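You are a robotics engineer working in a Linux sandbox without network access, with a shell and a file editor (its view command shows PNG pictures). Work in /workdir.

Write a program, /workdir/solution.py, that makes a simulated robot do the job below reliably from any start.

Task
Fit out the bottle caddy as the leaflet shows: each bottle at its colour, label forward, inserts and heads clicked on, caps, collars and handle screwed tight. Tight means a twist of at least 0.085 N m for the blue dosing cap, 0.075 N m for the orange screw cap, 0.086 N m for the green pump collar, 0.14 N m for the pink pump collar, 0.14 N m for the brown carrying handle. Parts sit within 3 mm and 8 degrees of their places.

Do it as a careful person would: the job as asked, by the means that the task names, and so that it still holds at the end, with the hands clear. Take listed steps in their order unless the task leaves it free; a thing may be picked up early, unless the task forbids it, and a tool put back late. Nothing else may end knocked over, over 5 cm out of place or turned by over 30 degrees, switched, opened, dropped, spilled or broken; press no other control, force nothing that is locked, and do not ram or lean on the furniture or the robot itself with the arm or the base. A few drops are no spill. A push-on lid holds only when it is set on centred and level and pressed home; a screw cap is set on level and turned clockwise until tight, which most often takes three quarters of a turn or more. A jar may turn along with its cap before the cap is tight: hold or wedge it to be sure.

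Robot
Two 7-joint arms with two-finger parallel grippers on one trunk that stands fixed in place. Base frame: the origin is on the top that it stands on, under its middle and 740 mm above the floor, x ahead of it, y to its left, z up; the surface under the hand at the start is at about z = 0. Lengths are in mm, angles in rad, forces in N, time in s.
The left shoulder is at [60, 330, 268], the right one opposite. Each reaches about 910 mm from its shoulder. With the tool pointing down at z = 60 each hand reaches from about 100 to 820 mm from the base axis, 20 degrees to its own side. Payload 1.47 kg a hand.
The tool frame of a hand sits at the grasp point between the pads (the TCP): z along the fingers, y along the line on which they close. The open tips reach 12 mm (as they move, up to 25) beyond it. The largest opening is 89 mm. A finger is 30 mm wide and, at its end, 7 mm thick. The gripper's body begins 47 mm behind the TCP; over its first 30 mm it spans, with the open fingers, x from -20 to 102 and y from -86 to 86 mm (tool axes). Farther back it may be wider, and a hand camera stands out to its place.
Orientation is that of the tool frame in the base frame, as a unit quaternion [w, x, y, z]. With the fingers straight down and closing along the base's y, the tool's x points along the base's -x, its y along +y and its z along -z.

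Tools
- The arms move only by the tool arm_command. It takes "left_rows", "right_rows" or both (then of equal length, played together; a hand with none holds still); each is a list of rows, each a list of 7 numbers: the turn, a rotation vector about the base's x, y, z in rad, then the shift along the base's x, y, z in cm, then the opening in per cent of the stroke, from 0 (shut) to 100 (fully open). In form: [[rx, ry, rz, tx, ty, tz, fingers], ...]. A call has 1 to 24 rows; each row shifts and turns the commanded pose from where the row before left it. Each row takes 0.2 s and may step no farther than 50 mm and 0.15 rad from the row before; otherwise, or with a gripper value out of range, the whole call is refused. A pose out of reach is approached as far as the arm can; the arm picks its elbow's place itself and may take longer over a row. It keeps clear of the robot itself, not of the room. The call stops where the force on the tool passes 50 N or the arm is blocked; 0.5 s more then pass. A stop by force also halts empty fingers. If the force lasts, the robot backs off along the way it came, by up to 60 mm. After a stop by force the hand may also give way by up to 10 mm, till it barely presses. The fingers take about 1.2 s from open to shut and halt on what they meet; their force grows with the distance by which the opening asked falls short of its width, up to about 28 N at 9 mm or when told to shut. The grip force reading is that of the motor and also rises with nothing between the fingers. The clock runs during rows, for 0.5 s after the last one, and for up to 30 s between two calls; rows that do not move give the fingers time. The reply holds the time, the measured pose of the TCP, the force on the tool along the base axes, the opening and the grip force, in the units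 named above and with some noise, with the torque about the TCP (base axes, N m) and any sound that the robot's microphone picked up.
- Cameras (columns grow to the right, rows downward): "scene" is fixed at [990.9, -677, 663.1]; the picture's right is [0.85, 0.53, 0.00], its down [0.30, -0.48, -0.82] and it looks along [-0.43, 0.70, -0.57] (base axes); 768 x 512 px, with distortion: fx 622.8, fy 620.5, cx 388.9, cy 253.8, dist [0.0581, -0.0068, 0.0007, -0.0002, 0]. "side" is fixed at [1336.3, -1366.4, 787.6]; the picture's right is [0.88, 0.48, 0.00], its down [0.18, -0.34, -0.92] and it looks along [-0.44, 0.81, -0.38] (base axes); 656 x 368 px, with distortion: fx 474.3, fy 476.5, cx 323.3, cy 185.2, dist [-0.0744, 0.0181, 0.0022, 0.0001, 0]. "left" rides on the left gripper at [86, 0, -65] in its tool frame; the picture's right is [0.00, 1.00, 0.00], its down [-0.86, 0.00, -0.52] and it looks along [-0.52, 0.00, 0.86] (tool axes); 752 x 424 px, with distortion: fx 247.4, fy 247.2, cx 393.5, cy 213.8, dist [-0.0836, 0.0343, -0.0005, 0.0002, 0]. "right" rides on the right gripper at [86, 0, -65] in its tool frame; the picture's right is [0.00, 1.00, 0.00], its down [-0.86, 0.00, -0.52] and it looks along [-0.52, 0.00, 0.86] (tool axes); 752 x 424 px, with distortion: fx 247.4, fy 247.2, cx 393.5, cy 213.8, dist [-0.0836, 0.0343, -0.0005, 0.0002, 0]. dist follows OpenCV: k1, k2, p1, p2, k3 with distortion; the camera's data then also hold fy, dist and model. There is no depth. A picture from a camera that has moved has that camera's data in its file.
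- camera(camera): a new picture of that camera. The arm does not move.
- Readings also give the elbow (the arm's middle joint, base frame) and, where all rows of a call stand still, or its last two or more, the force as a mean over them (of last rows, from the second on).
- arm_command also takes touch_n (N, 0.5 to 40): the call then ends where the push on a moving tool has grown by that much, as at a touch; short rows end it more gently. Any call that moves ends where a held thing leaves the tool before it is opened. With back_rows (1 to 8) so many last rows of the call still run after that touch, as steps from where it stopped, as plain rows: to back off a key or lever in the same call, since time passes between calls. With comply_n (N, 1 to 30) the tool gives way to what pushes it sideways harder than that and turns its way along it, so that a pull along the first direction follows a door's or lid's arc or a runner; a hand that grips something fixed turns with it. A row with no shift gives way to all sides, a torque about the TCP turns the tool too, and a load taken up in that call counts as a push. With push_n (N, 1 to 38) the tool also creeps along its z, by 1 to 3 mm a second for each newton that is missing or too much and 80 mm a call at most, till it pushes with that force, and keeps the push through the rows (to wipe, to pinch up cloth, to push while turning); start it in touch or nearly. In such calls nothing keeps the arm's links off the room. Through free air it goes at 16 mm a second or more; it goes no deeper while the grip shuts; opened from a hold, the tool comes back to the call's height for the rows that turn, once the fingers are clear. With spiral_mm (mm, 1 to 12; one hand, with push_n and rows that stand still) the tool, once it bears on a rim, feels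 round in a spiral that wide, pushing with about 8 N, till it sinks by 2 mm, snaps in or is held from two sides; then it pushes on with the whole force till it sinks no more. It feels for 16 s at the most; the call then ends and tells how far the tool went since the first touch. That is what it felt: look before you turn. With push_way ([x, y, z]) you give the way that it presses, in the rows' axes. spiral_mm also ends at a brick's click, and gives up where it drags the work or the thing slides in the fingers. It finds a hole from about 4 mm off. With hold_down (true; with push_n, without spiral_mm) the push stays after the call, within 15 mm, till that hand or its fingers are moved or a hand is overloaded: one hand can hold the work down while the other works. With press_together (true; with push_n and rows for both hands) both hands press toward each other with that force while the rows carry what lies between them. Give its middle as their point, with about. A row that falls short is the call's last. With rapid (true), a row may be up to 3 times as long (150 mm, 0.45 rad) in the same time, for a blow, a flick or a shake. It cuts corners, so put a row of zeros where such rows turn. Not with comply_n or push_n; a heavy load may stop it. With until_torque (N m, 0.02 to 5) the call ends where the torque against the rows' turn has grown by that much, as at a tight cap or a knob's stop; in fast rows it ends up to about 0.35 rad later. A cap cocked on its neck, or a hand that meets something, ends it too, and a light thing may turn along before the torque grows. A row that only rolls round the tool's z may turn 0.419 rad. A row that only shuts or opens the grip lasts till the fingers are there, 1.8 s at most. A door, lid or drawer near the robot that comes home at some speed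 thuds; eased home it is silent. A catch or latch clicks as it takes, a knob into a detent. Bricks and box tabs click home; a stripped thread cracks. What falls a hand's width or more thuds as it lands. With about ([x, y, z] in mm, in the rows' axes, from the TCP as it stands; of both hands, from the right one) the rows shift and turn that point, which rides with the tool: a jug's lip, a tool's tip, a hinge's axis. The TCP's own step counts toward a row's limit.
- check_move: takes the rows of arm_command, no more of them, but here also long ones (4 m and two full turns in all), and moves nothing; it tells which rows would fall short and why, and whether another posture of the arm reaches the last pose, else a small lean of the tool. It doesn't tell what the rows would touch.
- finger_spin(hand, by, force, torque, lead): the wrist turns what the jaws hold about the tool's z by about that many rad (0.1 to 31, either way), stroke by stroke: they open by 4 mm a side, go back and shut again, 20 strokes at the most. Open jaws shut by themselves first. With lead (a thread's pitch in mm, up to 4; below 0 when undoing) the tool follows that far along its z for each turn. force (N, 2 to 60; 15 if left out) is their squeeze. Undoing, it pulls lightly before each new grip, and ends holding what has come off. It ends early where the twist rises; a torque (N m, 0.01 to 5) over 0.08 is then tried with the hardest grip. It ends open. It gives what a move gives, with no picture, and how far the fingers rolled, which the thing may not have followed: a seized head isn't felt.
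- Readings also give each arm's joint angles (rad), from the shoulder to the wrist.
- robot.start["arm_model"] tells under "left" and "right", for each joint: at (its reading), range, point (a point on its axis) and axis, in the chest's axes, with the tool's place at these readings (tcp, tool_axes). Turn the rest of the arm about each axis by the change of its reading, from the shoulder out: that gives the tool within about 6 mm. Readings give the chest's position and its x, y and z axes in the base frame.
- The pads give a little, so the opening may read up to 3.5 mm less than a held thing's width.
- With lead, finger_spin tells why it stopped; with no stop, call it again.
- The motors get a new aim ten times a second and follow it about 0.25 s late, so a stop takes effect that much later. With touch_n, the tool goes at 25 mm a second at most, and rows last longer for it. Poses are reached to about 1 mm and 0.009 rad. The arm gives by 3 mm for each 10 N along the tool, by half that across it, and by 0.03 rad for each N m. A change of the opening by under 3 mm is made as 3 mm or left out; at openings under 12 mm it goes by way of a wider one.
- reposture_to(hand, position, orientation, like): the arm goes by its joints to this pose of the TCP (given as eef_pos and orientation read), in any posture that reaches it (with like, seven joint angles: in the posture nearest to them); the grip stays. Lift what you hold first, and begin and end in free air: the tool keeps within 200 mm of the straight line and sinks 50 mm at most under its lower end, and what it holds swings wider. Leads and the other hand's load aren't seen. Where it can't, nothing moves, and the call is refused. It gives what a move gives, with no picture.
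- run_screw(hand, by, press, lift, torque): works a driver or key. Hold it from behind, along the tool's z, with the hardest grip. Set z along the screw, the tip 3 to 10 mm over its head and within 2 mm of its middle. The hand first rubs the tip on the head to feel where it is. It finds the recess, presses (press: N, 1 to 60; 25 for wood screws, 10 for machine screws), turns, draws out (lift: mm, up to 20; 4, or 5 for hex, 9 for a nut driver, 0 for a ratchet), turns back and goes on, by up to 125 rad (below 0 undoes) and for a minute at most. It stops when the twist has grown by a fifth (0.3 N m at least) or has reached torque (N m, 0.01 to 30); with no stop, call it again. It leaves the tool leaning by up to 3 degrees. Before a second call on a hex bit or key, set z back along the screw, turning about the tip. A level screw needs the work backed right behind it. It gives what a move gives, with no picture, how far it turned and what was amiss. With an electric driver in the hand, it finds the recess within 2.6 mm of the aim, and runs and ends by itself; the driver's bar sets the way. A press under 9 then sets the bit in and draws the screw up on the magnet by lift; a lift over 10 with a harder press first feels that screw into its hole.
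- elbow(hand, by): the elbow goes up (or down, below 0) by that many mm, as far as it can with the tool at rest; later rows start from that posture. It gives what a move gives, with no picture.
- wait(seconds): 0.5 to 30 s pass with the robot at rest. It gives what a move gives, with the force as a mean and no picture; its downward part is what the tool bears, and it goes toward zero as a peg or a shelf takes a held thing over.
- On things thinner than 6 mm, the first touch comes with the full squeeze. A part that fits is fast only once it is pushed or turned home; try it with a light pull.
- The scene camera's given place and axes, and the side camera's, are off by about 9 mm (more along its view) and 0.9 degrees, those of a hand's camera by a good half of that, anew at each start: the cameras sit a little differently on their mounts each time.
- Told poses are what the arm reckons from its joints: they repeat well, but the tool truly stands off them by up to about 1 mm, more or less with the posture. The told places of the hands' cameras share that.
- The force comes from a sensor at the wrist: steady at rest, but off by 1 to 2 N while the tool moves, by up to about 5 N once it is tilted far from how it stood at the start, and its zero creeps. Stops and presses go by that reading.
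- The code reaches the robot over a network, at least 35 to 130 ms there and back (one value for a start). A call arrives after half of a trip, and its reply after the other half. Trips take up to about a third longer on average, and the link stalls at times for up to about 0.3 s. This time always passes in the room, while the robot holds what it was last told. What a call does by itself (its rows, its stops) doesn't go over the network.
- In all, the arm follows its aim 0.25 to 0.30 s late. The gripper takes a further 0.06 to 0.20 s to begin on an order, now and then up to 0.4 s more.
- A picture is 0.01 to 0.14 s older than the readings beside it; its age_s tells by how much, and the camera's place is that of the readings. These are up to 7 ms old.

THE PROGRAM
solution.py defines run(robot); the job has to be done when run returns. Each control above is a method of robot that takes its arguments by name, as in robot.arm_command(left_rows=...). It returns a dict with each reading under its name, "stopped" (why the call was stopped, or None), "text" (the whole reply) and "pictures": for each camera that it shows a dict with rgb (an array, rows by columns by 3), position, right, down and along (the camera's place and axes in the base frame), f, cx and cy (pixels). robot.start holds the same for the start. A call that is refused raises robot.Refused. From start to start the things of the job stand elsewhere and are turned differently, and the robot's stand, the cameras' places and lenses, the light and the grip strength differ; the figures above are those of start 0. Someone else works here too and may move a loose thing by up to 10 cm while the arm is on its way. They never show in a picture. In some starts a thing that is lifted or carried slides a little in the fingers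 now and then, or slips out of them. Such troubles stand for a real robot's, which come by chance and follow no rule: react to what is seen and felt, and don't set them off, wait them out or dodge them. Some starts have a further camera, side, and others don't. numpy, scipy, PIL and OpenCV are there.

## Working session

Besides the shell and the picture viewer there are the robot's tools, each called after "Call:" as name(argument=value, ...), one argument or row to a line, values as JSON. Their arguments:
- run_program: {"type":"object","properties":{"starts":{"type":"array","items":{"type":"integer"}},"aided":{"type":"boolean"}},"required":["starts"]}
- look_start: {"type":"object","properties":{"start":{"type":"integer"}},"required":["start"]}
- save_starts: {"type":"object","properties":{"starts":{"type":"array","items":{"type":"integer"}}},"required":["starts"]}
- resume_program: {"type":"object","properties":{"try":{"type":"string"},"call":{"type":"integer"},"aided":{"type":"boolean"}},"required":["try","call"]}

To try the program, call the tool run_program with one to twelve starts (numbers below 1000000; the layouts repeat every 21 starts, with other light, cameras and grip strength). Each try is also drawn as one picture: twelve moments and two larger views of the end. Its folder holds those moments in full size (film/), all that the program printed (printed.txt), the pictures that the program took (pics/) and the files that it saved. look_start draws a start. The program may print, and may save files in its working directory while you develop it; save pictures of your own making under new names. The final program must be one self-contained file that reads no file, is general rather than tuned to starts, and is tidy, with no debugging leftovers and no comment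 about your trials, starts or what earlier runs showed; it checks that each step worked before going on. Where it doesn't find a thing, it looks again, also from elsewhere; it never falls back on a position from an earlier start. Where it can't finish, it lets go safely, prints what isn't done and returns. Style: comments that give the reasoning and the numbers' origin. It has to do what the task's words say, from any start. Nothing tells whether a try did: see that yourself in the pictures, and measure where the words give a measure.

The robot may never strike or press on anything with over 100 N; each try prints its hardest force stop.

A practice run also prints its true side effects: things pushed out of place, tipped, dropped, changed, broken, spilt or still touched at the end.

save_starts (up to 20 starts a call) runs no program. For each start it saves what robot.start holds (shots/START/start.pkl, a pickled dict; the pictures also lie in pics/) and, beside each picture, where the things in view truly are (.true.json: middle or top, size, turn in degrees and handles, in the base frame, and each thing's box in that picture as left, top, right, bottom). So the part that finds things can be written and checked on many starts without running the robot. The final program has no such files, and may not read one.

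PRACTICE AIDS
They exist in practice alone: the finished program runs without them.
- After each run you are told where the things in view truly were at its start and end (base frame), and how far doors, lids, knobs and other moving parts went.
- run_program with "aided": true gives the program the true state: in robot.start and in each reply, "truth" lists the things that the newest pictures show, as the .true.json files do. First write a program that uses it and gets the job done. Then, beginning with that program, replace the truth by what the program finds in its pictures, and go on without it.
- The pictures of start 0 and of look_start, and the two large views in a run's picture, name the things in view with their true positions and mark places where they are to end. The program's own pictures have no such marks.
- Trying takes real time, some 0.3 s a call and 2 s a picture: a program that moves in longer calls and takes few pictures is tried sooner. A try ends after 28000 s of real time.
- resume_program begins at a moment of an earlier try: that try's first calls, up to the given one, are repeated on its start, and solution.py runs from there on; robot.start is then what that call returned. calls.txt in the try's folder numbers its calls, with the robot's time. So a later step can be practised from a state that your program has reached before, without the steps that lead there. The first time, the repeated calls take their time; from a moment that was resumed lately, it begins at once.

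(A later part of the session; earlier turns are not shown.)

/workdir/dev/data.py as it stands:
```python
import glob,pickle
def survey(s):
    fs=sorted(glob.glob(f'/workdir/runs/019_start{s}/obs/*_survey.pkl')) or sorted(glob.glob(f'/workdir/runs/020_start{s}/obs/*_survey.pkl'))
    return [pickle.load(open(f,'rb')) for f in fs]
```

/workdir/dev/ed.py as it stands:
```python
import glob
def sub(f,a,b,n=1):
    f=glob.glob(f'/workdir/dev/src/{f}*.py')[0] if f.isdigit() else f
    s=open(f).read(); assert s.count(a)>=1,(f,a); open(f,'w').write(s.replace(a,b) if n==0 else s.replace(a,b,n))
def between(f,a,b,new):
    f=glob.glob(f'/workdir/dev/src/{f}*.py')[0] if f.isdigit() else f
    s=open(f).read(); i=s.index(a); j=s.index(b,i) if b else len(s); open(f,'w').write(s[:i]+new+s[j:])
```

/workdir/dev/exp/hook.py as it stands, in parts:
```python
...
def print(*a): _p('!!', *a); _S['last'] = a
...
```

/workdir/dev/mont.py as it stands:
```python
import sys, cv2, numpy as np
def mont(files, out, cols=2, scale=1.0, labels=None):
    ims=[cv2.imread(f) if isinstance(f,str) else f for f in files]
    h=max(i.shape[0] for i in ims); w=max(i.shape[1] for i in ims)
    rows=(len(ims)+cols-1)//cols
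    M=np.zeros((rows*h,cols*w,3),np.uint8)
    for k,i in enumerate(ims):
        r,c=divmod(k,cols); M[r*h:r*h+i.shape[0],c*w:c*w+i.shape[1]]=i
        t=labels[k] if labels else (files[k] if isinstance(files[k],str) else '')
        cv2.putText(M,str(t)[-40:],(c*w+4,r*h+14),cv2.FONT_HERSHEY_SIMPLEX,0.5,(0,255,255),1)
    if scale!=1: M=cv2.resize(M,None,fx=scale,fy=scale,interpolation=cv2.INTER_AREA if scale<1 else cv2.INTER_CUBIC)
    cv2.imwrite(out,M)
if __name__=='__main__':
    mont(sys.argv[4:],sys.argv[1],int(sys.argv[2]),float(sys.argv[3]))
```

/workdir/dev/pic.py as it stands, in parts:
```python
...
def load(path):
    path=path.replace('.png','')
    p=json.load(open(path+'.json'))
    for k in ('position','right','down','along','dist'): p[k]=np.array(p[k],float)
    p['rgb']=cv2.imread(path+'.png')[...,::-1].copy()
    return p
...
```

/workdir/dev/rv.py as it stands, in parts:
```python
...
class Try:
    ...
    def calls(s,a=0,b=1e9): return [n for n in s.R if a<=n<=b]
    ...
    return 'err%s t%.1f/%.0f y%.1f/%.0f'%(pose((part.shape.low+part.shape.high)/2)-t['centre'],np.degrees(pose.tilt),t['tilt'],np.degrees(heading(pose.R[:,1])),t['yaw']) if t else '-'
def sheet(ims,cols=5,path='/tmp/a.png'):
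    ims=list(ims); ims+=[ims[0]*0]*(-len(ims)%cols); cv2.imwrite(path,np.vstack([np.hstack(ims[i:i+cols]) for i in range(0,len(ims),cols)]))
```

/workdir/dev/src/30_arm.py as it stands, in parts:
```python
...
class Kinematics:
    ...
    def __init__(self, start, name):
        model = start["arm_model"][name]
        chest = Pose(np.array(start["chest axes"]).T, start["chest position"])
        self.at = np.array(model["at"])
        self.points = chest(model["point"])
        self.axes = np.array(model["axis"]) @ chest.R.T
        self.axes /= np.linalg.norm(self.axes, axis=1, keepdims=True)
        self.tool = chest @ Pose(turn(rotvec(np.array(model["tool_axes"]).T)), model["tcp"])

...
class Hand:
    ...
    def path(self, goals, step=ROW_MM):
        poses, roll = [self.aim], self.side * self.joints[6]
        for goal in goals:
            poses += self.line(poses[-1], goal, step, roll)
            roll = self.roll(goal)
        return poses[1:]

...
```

View /workdir/runs/036_start111/film.png

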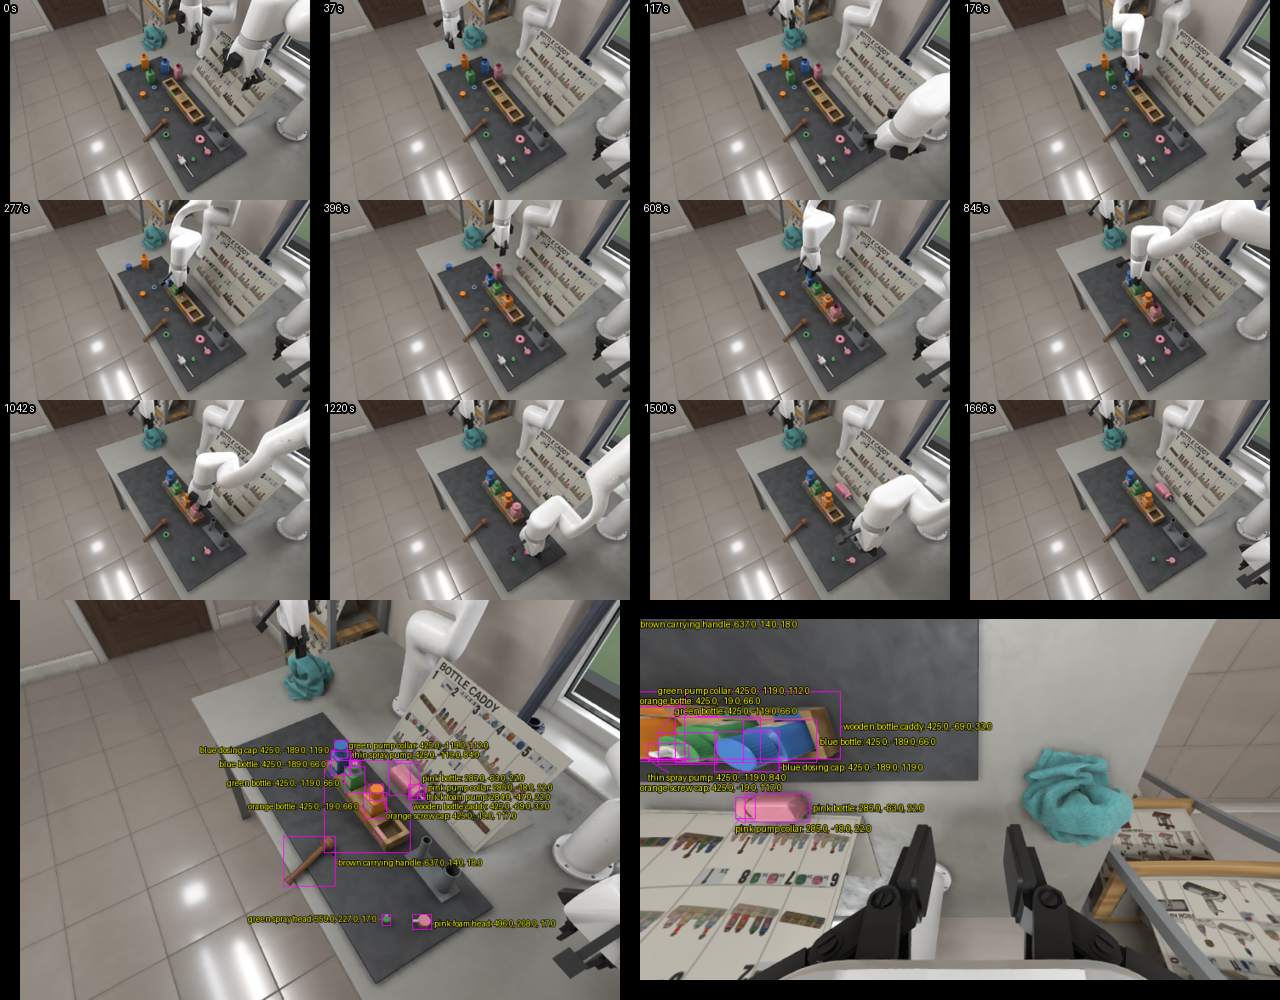

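```bash
cd /workdir; ls runs/036_start111 runs/036_start111/film; ls runs/036_start111/pics | wc -l; ls runs/036_start111/pics | tail -5; head -c 1500 runs/036_start111/calls.txt; echo; wc runs/036_start111/calls.txt
```

```text
runs/036_start111:
calls.txt
film
film.png
pics
printed.txt
solution.py

runs/036_start111/film:
00_0s.png
01_37s.png
02_117s.png
03_176s.png
04_277s.png
05_396s.png
06_608s.png
07_845s.png
08_1042s.png
09_1220s.png
10_1500s.png
11_1666s.png
536
991_left.png
994_left.json
994_left.png
997_left.json
997_left.png
1 1.0 s arm_command
2 4.5 s reposture_to
3 5.4 s arm_command
4 6.2 s arm_command
5 9.8 s reposture_to
6 10.6 s arm_command
7 11.5 s arm_command
8 16.6 s arm_command
9 17.4 s arm_command
10 17.4 s camera
11 20.5 s arm_command
12 21.3 s arm_command
13 21.4 s camera
14 24.4 s arm_command
15 25.2 s arm_command
16 25.3 s camera
17 26.2 s arm_command
18 29.1 s reposture_to
19 29.9 s arm_command
20 30.7 s arm_command
21 30.8 s camera
22 33.1 s arm_command
23 33.9 s arm_command
24 34.0 s camera
25 37.0 s arm_command
26 37.8 s arm_command
27 38.1 s camera
28 41.1 s arm_command
29 41.9 s arm_command
30 42.0 s camera
31 45.0 s arm_command
32 45.9 s arm_command
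33 45.9 s camera
34 46.8 s arm_command
35 50.1 s reposture_to
36 50.9 s arm_command
37 51.7 s arm_command
38 56.8 s arm_command
39 57.7 s arm_command
40 57.7 s camera
41 60.8 s arm_command
42 61.6 s arm_command
43 61.6 s camera
44 64.7 s arm_command
45 65.5 s arm_command
46 65.7 s camera
47 66.6 s arm_command
48 69.5 s reposture_to
49 70.3 s arm_command
50 71.1 s arm_command
51 71.2 s camera
52 73.6 s arm_command
53 74.4 s arm_command
54 74.5 s camera
55 77.5 s arm_command
56 78.3 s arm_command
57 78.4 s camera
58 81.4 s arm_command
59 82.2 s arm_command
60 82.3 s camera
61 85.4 s arm_command
62 86.2 s arm_command
63 86.2 s camera
64 117.0 s arm_command
65 120.3 s reposture_to
66 121.1 s arm_command
67 125.4 s arm_command
68 126.2 s arm_command
69 126.3 s camera
70 129.3 s arm_command
71 130.1 s arm_command
72 130.2 s camera
73 13
 1204  4816 28104 runs/036_start111/calls.txt
```

```bash
cd /workdir; awk '$4=="camera" && $2>1195 && $2<1500 {printf "%s@%s ", $1,$2}' runs/036_start111/calls.txt; echo; cat runs/036_start111/pics/994_left.json | head -c 700; echo; cat > dev/sheet.py <<'EOF'
"""contact sheet of a plain run's pictures between two robot times: sheet.py RUN t0 t1 [cols] [width] [x0 y0 x1 y1]"""
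import sys, glob, json, cv2, numpy as np
run=glob.glob('/workdir/runs/'+sys.argv[1]+'*')[0]; t0,t1=map(float,sys.argv[2:4])
cols=int(sys.argv[4]) if len(sys.argv)>4 else 4; W=int(sys.argv[5]) if len(sys.argv)>5 else 376
crop=list(map(int,sys.argv[6:10]))
ims=[]
for l in open(run+'/calls.txt'):
    n,t,_,name=l.split()[:4]
    if name=='camera' and t0<=float(t)<=t1:
        f=glob.glob(f'{run}/pics/{int(n):03d}_*.png')[0]
        im=cv2.imread(f); j=json.load(open(f[:-3]+'json'))
        if crop: im=im[crop[1]:crop[3],crop[0]:crop[2]]
        im=cv2.resize(im,(W,int(im.shape[0]*W/im.shape[1])),interpolation=cv2.INTER_AREA if W<im.shape[1] else cv2.INTER_CUBIC)
        p=j.get('position') or [0,0,0]
        cv2.putText(im,f"{n} {t}s {f.split('_')[-1][0]} {np.round(p).astype(int).tolist()}",(3,13),0,0.42,(0,255,255),1)
        ims.append(im)
ims+= [ims[0]*0]*(-len(ims)%cols)
cv2.imwrite('/tmp/a.png',np.vstack([np.hstack(ims[i:i+cols]) for i in range(0,len(ims),cols)]))
print(len(ims))
EOF
python dev/sheet.py 036_start111 1220 1400
```

```text
840@1196.7 843@1200.8 848@1206.0 851@1215.0 854@1217.3 857@1219.9 862@1224.1 865@1226.5 869@1232.1 872@1234.3 877@1238.4 905@1271.5 908@1273.9 911@1276.2 914@1281.4 917@1285.4 920@1289.3 923@1293.2 926@1296.3 929@1300.3 932@1304.2 935@1308.1 938@1315.7 941@1318.2 944@1320.5 949@1325.1 952@1327.5 956@1331.0 959@1333.2 969@1349.6 972@1353.5 979@1361.0 982@1364.9 985@1372.7 988@1376.6 991@1380.5 996@1385.8 999@1394.8 1002@1397.1 1005@1399.6 1010@1404.0 1013@1406.3 1017@1411.4 1020@1413.5 1023@1417.2 1026@1421.1 1029@1425.0 1032@1429.0 1036@1437.5 1039@1439.8 1051@1457.2 1054@1461.1 1057@1465.1 1060@1469.0 1063@1477.7 1066@1481.7 1071@1487.0 1074@1491.0 
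{"position": [509.7, 30.2, 270.7], "right": [-0.1997, -0.9798, 0.0011], "down": [-0.8396, 0.1717, 0.5153], "along": [-0.5051, 0.1021, -0.8571], "f": 247.4, "cx": 393.5, "cy": 213.8, "fy": 247.2, "dist": [-0.0836, 0.0343, -0.0005, 0.0002, 0], "model": "radial", "age_s": 0.118}Traceback (most recent call last):
  File "/workdir/dev/sheet.py", line 10, in <module>
    f=glob.glob(f'{run}/pics/{int(n):03d}_*.png')[0]
      ~~~~~~~~~~~~~~~~~~~~~~~~~~~~~~~~~~~~~~~~~~~^^^
IndexError: list index out of range
```

```bash
cd /workdir; python - <<'EOF'
import sys; sys.path.insert(0,'dev')
from ed import sub
f='/workdir/dev/sheet.py'
sub(f,"ims=[]\n","ims=[]\npics=iter(sorted((f for f in glob.glob(run+'/pics/*.png') if not f.split('/')[-1].startswith('000')),key=lambda f:int(f.split('/')[-1].split('_')[0])))\n")
sub(f,"    if name=='camera' and t0","    if name=='camera': f=next(pics,None)\n    if name=='camera' and f and t0")
sub(f,"        f=glob.glob(f'{run}/pics/{int(n):03d}_*.png')[0]\n","")
EOF
grep -c camera runs/036_start111/calls.txt; ls runs/036_start111/pics/*.png | wc -l; ls runs/036_start111/pics/000*; grep -vE "arm_command$|camera$|reposture_to$" runs/036_start111/calls.txt | head; python dev/sheet.py 036_start111 1220 1400
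```

```text
264
268
runs/036_start111/pics/000_left.json
runs/036_start111/pics/000_left.png
runs/036_start111/pics/000_right.json
runs/036_start111/pics/000_right.png
runs/036_start111/pics/000_scene.json
runs/036_start111/pics/000_scene.png
runs/036_start111/pics/000_side.json
runs/036_start111/pics/000_side.png
36
```

View /tmp/a.png

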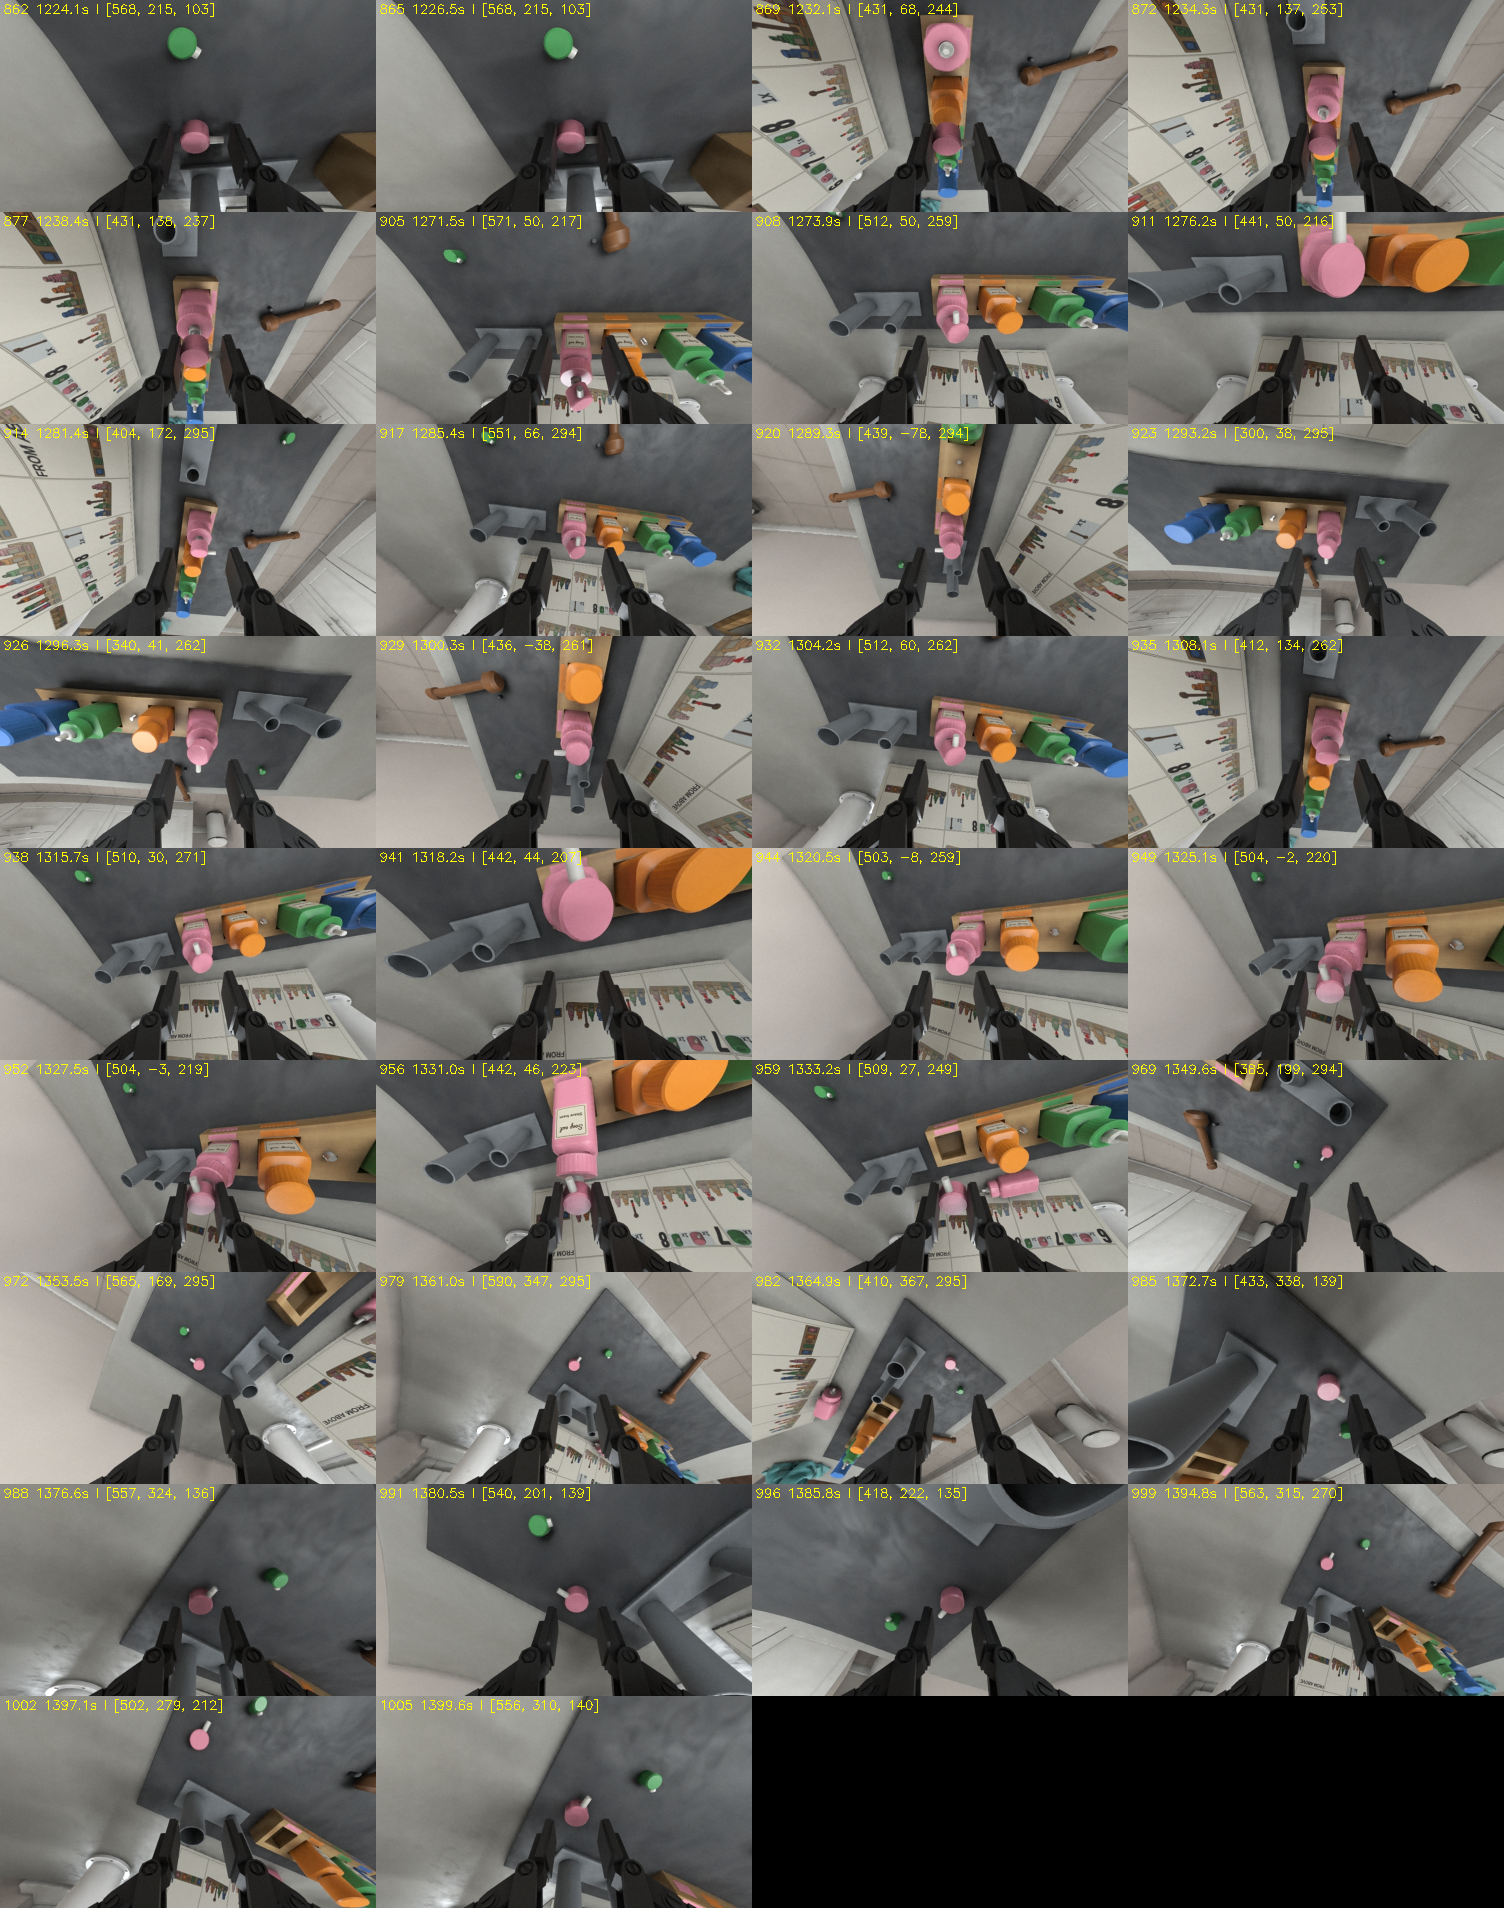

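```bash
cd /workdir; cat dev/off.py | head -60; cat dev/rv.py | head -50; cat dev/exp/hook.py
```

```text
"""offline helpers: views from saved pictures"""
import sys; sys.path.insert(0,'/workdir/dev')
import subprocess
from lib import *
import lib, pickle, glob, time
from data import survey
from truth import truth
from mont import mont
np.set_printoptions(precision=2,suppress=True,linewidth=200)
class FakeHand:
    def __init__(s,name): s.name=name; s.mount=NOMINAL_MOUNT; s.balance=np.ones(3); s.opening=88.7; s.load=s.hold=None; s.side=1 if name=='left' else -1
def mkview(p,hands):
    h=hands[p['cam']]; h.opening=float(p['st'][h.name+'_opening'])
    axes=np.column_stack([p['right'],p['down'],p['along']])
    tool=Pose(turn(rotvec(axes)),p['position'])@NOMINAL_MOUNT.inverse()
    return View(p,h,tool)
def load_views(s):
    hands={n:FakeHand(n) for n in('left','right')}
    return hands,[mkview(p,hands) for p in survey(s)]
def draw(view,things,box=None,s=4,reach=1.5,gain=1.0):
    im=np.clip(view.rgb*view.hand.balance*gain,0,255).astype(np.uint8)[...,::-1]
    if box is None: box=(0,0,752,424)
    l,t,r,b=box; pad=400
    im=cv2.copyMakeBorder(im,pad,pad,pad,pad,cv2.BORDER_CONSTANT)[t+pad:b+pad,l+pad:r+pad]
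    im=cv2.resize(im,None,fx=s,fy=s,interpolation=cv2.INTER_CUBIC)
    for th in things:
        e=Edges(view,th,[o for o in things if o is not th],reach)
        if not len(e.points): continue
        d=e.local[:,3:6]@th.pose.R.T*e.local[:,12:13]*0.3
        A=(view.project(e.points-d)[0]-[l,t]+.5)*s; B=(view.project(e.points+d)[0]-[l,t]+.5)*s
        for a,b_,c,o in zip(A,B,e.clarity,e.offset):
            col=(0,255,255) if c>0.4 and abs(o)<1 else (0,0,255)
            cv2.line(im,tuple((a*16).astype(int)),tuple((b_*16).astype(int)),col,1,cv2.LINE_AA,4)
    return im
def around(view,thing,others=(),size=240,margin=1.25):
    px,ok=view.project(thing.pose(thing.shape.corners)); c=(px.min(0)+px.max(0))/2; r=int(max(np.ptp(px,axis=0))*margin/2)+3
    r=min(r,300); c=np.clip(c,[-90,-90],[840,510]).astype(int)
    return cv2.resize(draw(view,[thing,*others],(c[0]-r,c[1]-r,c[0]+r,c[1]+r),max(1,round(size/2/r))),(size,size))
def calibrated(s):
    hands,views=load_views(s); m,b,c=pickle.load(open(f'/tmp/cal{s}.pkl','rb'))
    for n,h in hands.items(): h.mount,h.balance=m[n]
    return hands,views,Thing('board',BOARD,b),Thing('caddy',CADDY,c)
NAMES={'blue bottle':'blue bottle','green bottle':'green bottle','orange bottle':'orange bottle','pink bottle':'pink bottle','brown handle':'brown carrying handle','blue cap':'blue dosing cap','orange cap':'orange screw cap','pink collar':'pink pump collar','green collar':'green pump collar','pink pump':'thick foam pump','green pump':'thin spray pump','pink head':'pink foam head','green head':'green spray head','blue insert':'pale blue pour spout','orange insert':'pale orange dropper plug'}
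def boxmid(p): return p.pose((p.shape.low+p.shape.high)/2)
def save_world(path,w,hands):
    pickle.dump(({t.name:t.pose for t in (w.board,w.caddy,w.stand,w.leaflet,*w.parts.values())},None,{n:(h.mount,h.balance) for n,h in hands.items()}),open(path,'wb'))
def world_of(s):
    hands,views=load_views(s); P,cl,m=pickle.load(open(f'/workdir/dev/cache/w{s}.pkl','rb')); w=World()
    for t in (w.board,w.caddy,w.stand,w.leaflet,*w.parts.values()): t.pose=P[t.name]
    for n,h in hands.items(): h.mount,h.balance=m[n]
    return w,hands,views
"""replay helpers: views and states of a try"""
from off import *
import json
def records(run):
    f=open(f'/workdir/runs/{run}/obs.pkl','rb'); out=[]
    try:
        while True: out.append(pickle.load(f))
    except (EOFError,pickle.UnpicklingError): return out
class Try:
    def __init__(s,run): s.run=run; s.R={r['n']:r for r in records(run) if r['kind']=='view'}; s.hands={n:FakeHand(n) for n in('left','right')}; s.F=dict(zip(s.R,sorted((f[:-4] for f in glob.glob(f'/workdir/runs/{run}/pics/*.png') if '/000_' not in f),key=lambda f:int(f.split('/')[-1].split('_')[0]))[-len(s.R):]))
    def calls(s,a=0,b=1e9): return [n for n in s.R if a<=n<=b]
    def world(s,n):
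        r=s.R[max(k for k in s.R if k<=n)]; w=World()
        for t in (w.board,w.caddy,w.stand,w.leaflet,*w.parts.values()): t.pose=r['poses'][t.name] and Pose(*r['poses'][t.name])
        w.fitted=[w.parts[k] for k in r['fitted']]
        for p in w.parts.values(): p.last_place=r['last'][p.name]
        return w
    def view(s,n,keep=False):
        r=s.R[n]; h=s.hands[r['hand']]; d=r['hands'][h.name]
        if not keep: h.mount=Pose(*d['mount']); h.balance=d['balance']
        h.opening=d['opening']; h.load=d['load'] and make_parts()[d['load']]; h.hold=d['load'] and d['hold'] and Pose(*d['hold'])
        f=s.F[n]; p=json.load(open(f+'.json')); p['rgb']=np.ascontiguousarray(cv2.imread(f+'.png')[...,::-1])
        v=View(p,h,Pose(*r['tool'])); v.n=n; v.truth=r['truth']; return v
    def views(s,a,b): return [s.view(n) for n in s.calls(a,b)]
def err(part,v,pose=None):
    t=v.truth.get(NAMES.get(part.name,'wooden bottle caddy')); pose=pose or part.pose
    return 'err%s t%.1f/%.0f y%.1f/%.0f'%(pose((part.shape.low+part.shape.high)/2)-t['centre'],np.degrees(pose.tilt),t['tilt'],np.degrees(heading(pose.R[:,1])),t['yaw']) if t else '-'
def sheet(ims,cols=5,path='/tmp/a.png'):
    ims=list(ims); ims+=[ims[0]*0]*(-len(ims)%cols); cv2.imwrite(path,np.vstack([np.hstack(ims[i:i+cols]) for i in range(0,len(ims),cols)]))
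# ---- development hooks ----
import os, pickle, time, traceback, resource, builtins
np.set_printoptions(precision=1, suppress=True, linewidth=220, formatter={'float_kind': lambda v: '%.1f' % v})
_log = open('log.txt', 'w', buffering=1); _obs = open('obs.pkl', 'wb'); _S = dict(n=0, t=0.0, job=None, truth={}, depth=0)
_NAMES={'brown handle':'brown carrying handle','blue cap':'blue dosing cap','orange cap':'orange screw cap','pink collar':'pink pump collar','green collar':'green pump collar','pink pump':'thick foam pump','green pump':'thin spray pump','pink head':'pink foam head','green head':'green spray head','blue insert':'pale blue pour spout','orange insert':'pale orange dropper plug','caddy':'wooden bottle caddy'}
def _p(tag, *a): builtins.print(tag, _S['n'], '%.0fs' % _S['t'], *a, file=_log)
def print(*a): _p('!!', *a); _S['last'] = a
def _ps(P): return 'None' if P is None else '%s t%.1f y%.1f' % (P.p, np.degrees(P.tilt), np.degrees(heading(P.R[:, 0])))
_call = Link.call
def _call2(self, name, **k):
    _S['n'] += 1
    try: r = _call(self, name, **k)
    except Refusal as e: _S['n'] -= 1; _p('~~', str(e)[:100], np.round(k.get('like', []), 2).tolist()); raise
    _S['t'] = self.readings['time']
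    for t in r.get('truth') or []: _S['truth'][t['name']] = dict(t, n=_S['n'])
    h = k.get('hand') or k.get('camera') or ('left' if 'left_rows' in k else 'right')
    rows = k.get(h + '_rows'); opts = {a: b for a, b in k.items() if not a.endswith('rows') and a not in ('hand', 'camera', 'position', 'orientation', 'like')}
    heard = [l for l in r.get('text','').split('\n') if 'heard' in l or 'reach' in l]
    if name == 'camera': _p('. ', 'camera', h)
    else: _p('. ', h[0], name[:3], len(rows or []), opts or '', np.array(r[h + '_eef_pos']), 'F', np.array(r[h + '_force']), 'Tz%.3f o%.1f j1 %.2f j7 %.2f' % (r[h + '_torque'][2], r[h + '_opening'], r[h + '_joint angles'][0], r[h + '_joint angles'][6]), (r['stopped'] or '')[:150], *heard)
    return r
Link.call = _call2
def _state():
    j = _S['job']; w = j.world
    return dict(n=_S['n'], poses={t.name: t.pose and (t.pose.R, t.pose.p) for t in (w.board, w.caddy, w.stand, w.leaflet, *w.parts.values())}, fitted=[p.name for p in w.fitted],
                last={p.name: p.last_place for p in w.parts.values()},
                hands={h.name: dict(mount=(h.mount.R, h.mount.p), balance=h.balance, opening=h.opening, asked=h.asked, load=h.load and h.load.name, hold=h.hold and (h.hold.R, h.hold.p), aim=(h.aim.R, h.aim.p), offset=(h.offset.R, h.offset.p), parked=h.parked, joints=h.joints) for h in j.hands})
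_look = Hand.look
def _look2(self):
    v = _look(self); pickle.dump(dict(_state(), kind='view', hand=self.name, tool=(v.tool.R, v.tool.p), truth={k: t for k, t in _S['truth'].items() if t['n'] == _S['n']}), _obs); _obs.flush(); return v
Hand.look = _look2
def _err(part, pose=None):
    pose = pose or part.pose; t = _S['truth'].get(_NAMES.get(part.name, part.name))
    if pose is None or t is None: return ''
    return 'err%s t%.0f/%.0f y%.0f/%.0f age%d' % (pose((part.shape.low + part.shape.high) / 2) - t['centre'], np.degrees(pose.tilt), t['tilt'], np.degrees(heading(pose.R[:, 1])), t['yaw'], _S['n'] - t['n'])
def _trace(owner, name, after=None):
    f = owner[name] if isinstance(owner, dict) else getattr(owner, name)
    def g(*a, **k):
        names = [x.name for x in a if isinstance(x, (Thing, Hand))]
        if after is None: _p('> ', name, *names)
        r = f(*a, **k)
        if after and not (name == 'refit' and 'reaches' in k and r > 0.28): _p('< ', name, *names, after(r, *a))
        return r
    owner.__setitem__(name, g) if isinstance(owner, dict) else setattr(owner, name, g)
for _n in 'pick set_down place press screw square_bottle'.split(): _trace(globals(), _n)
for _n in 'survey review examine shift free_up put_aside recover'.split(): _trace(Job, _n)
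_trace(globals(), 'look_over', lambda r, h, w, p: '%.1f %.1f lean %.1f turn %.1f ' % (r[0], r[1], np.degrees(r[2]), np.degrees(r[3])) + _err(p))
_fit = fit
def fit(thing, views, others, *a, **k):
    if thing.name != 'load': return _fit(thing, views, others, *a, **k)
    P = thing.pose; b = agreement(thing, views, others); r = _fit(thing, views, others, *a, **k); T = views[0].tool
    _S['load'] = '%.2f>%.2f d%s r%s ' % (b, r, (thing.middle - P(thing.shape.middle)) @ T.R, np.degrees(rotvec(thing.pose.R @ P.R.T)) @ T.R); return r
_trace(globals(), 'follow_load', lambda r, h, w, v, *a: _S['load'] + _err(h.load, h.pose @ h.hold))
_trace(globals(), 'best_plan', lambda r, hs, p, *a: r and '%s lean %.0f>%.0f width %.0f open %.0f cpu %.0f' % (r.hand.name, np.degrees(angle_between((p.pose @ r.grip.tool).axis, -Z)), np.degrees(angle_between(r.end.axis, -Z)), r.grip.width, r.opening, time.process_time()))
_trace(Part, 'refit', lambda r, p, v, *a: '%.2f nv%d %s ' % (r, len(v), _ps(p.pose)) + _err(p))
_refit = Part.refit
_trace(Part, 'search', lambda r, p, *a: '%.2f %s ' % (r, _ps(p.pose)) + _err(p))
_trace(World, 'refit_caddy', lambda r, w, v: '%s %s ' % (r, _ps(w.caddy.pose)) + _err(w.caddy))
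_trace(World, 'refit_bottle', lambda r, w, b, v: '%.2f %s ' % (r, _ps(b.pose)) + _err(b))
_do = Job.do; _states = []
def _do2(self, part):
    _states.append(_state()); pickle.dump(_states, open('states.pkl', 'wb')); _p('##', part.name, 'cpu %.0f' % time.process_time())
    if STOP_AT and part.kind == STOP_AT: raise Trouble('stop asked')
    return _do(self, part)
Job.do = _do2
def restore(job, s):
    w = job.world
    for t in (w.board, w.caddy, w.stand, w.leaflet, *w.parts.values()): t.pose = s['poses'][t.name] and Pose(*s['poses'][t.name])
    w.fitted = [w.parts[n] for n in s['fitted']]
    for p in w.parts.values(): p.last_place = s['last'][p.name]
    for h in job.hands:
        d = s['hands'][h.name]; h.mount, h.aim, h.offset = Pose(*d['mount']), Pose(*d['aim']), Pose(*d['offset']); h.balance, h.asked, h.parked = d['balance'], d['asked'], d['parked']
def _work(self):
    world = self.world; self.unfold(); world.read_survey(self.survey()); bad = []
    for kind in STEPS:
        while todo := [p for p in world.parts.values() if p.kind == kind and ONLY(p) and p not in world.fitted and p not in bad and (kind == 'handle' or all(b.colour != p.colour for b in bad))]:
            part = min(todo, key=lambda part: PI if part.pose is None else round(part.pose.tilt, 0))
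            try: self.do(part)
            except Trouble as t:
                print('GIVEUP', t); bad.append(part); self.release()
                if self.holder(): self.put_aside(self.holder())
Job.work = _work
ONLY = lambda p: True
STOP_AT = None; RESUME = None; ATTEMPTS = 3
def run(robot):
    global RESUME
    RESUME = None
    if 'scene' not in robot.start.get('pictures', {}):
        import glob
        for f in sorted(glob.glob('/workdir/runs/*/states.pkl'))[::-1]:
            for s in pickle.load(open(f, 'rb')):
                if RESUME is None and all(norm(np.array(robot.start[h + '_joint angles']) - s['hands'][h]['joints']) < 0.004 for h in ('left', 'right')): RESUME = f.split('/')[-2], s['n'], s
    if RESUME:
        s = RESUME[2]; builtins.print(RESUME[:2])
        first = pickle.load(open('/workdir/runs/%s/first.pkl' % RESUME[0], 'rb'))
        robot.start.update({k: v for k, v in first.items() if k not in robot.start}); robot.start['pictures'] = first['pictures']
        Job.unfold = lambda self: None; Job.survey0 = Job.survey; _S['n'] = RESUME[1]
        def once(self): Job.survey = Job.survey0
        Job.survey = once; World.read_survey = lambda self, v: restore(_S['job'], s)
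    pickle.dump({k: (v if k != 'pictures' else {c: dict(p, rgb=None) for c, p in v.items()}) for k, v in robot.start.items()}, open('first.pkl', 'wb'))
    job = _S['job'] = Job(robot)
    try:
        try: job.work()
        except Trouble as trouble: print(f"Giving up: {trouble}.")
        job.finish()
    except Exception: print(traceback.format_exc())
    builtins.print(str(_S.get('last'))[-90:], 'cpu %.0f %dMB' % (time.process_time(), resource.getrusage(0).ru_maxrss / 1024))
```

View /workdir/runs/036_start113/film.png

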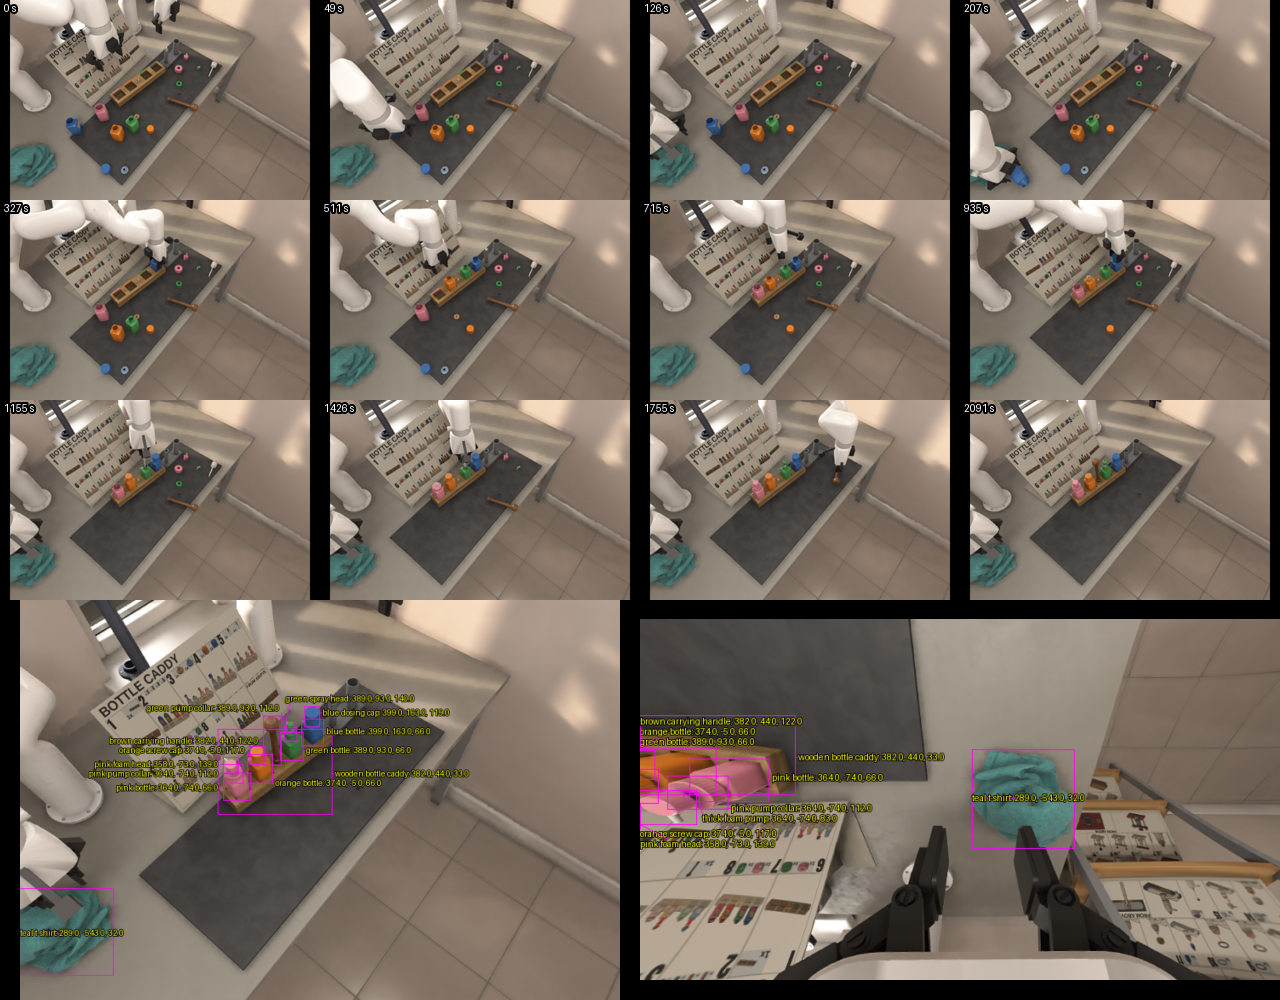

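```bash
cd /workdir; python dev/sheet.py 036_start113 790 900 5 300 176 0 576 424; cp /tmp/a.png /tmp/b.png; python dev/sheet.py 036_start113 120 300 6 250
```

```text
20
36
```

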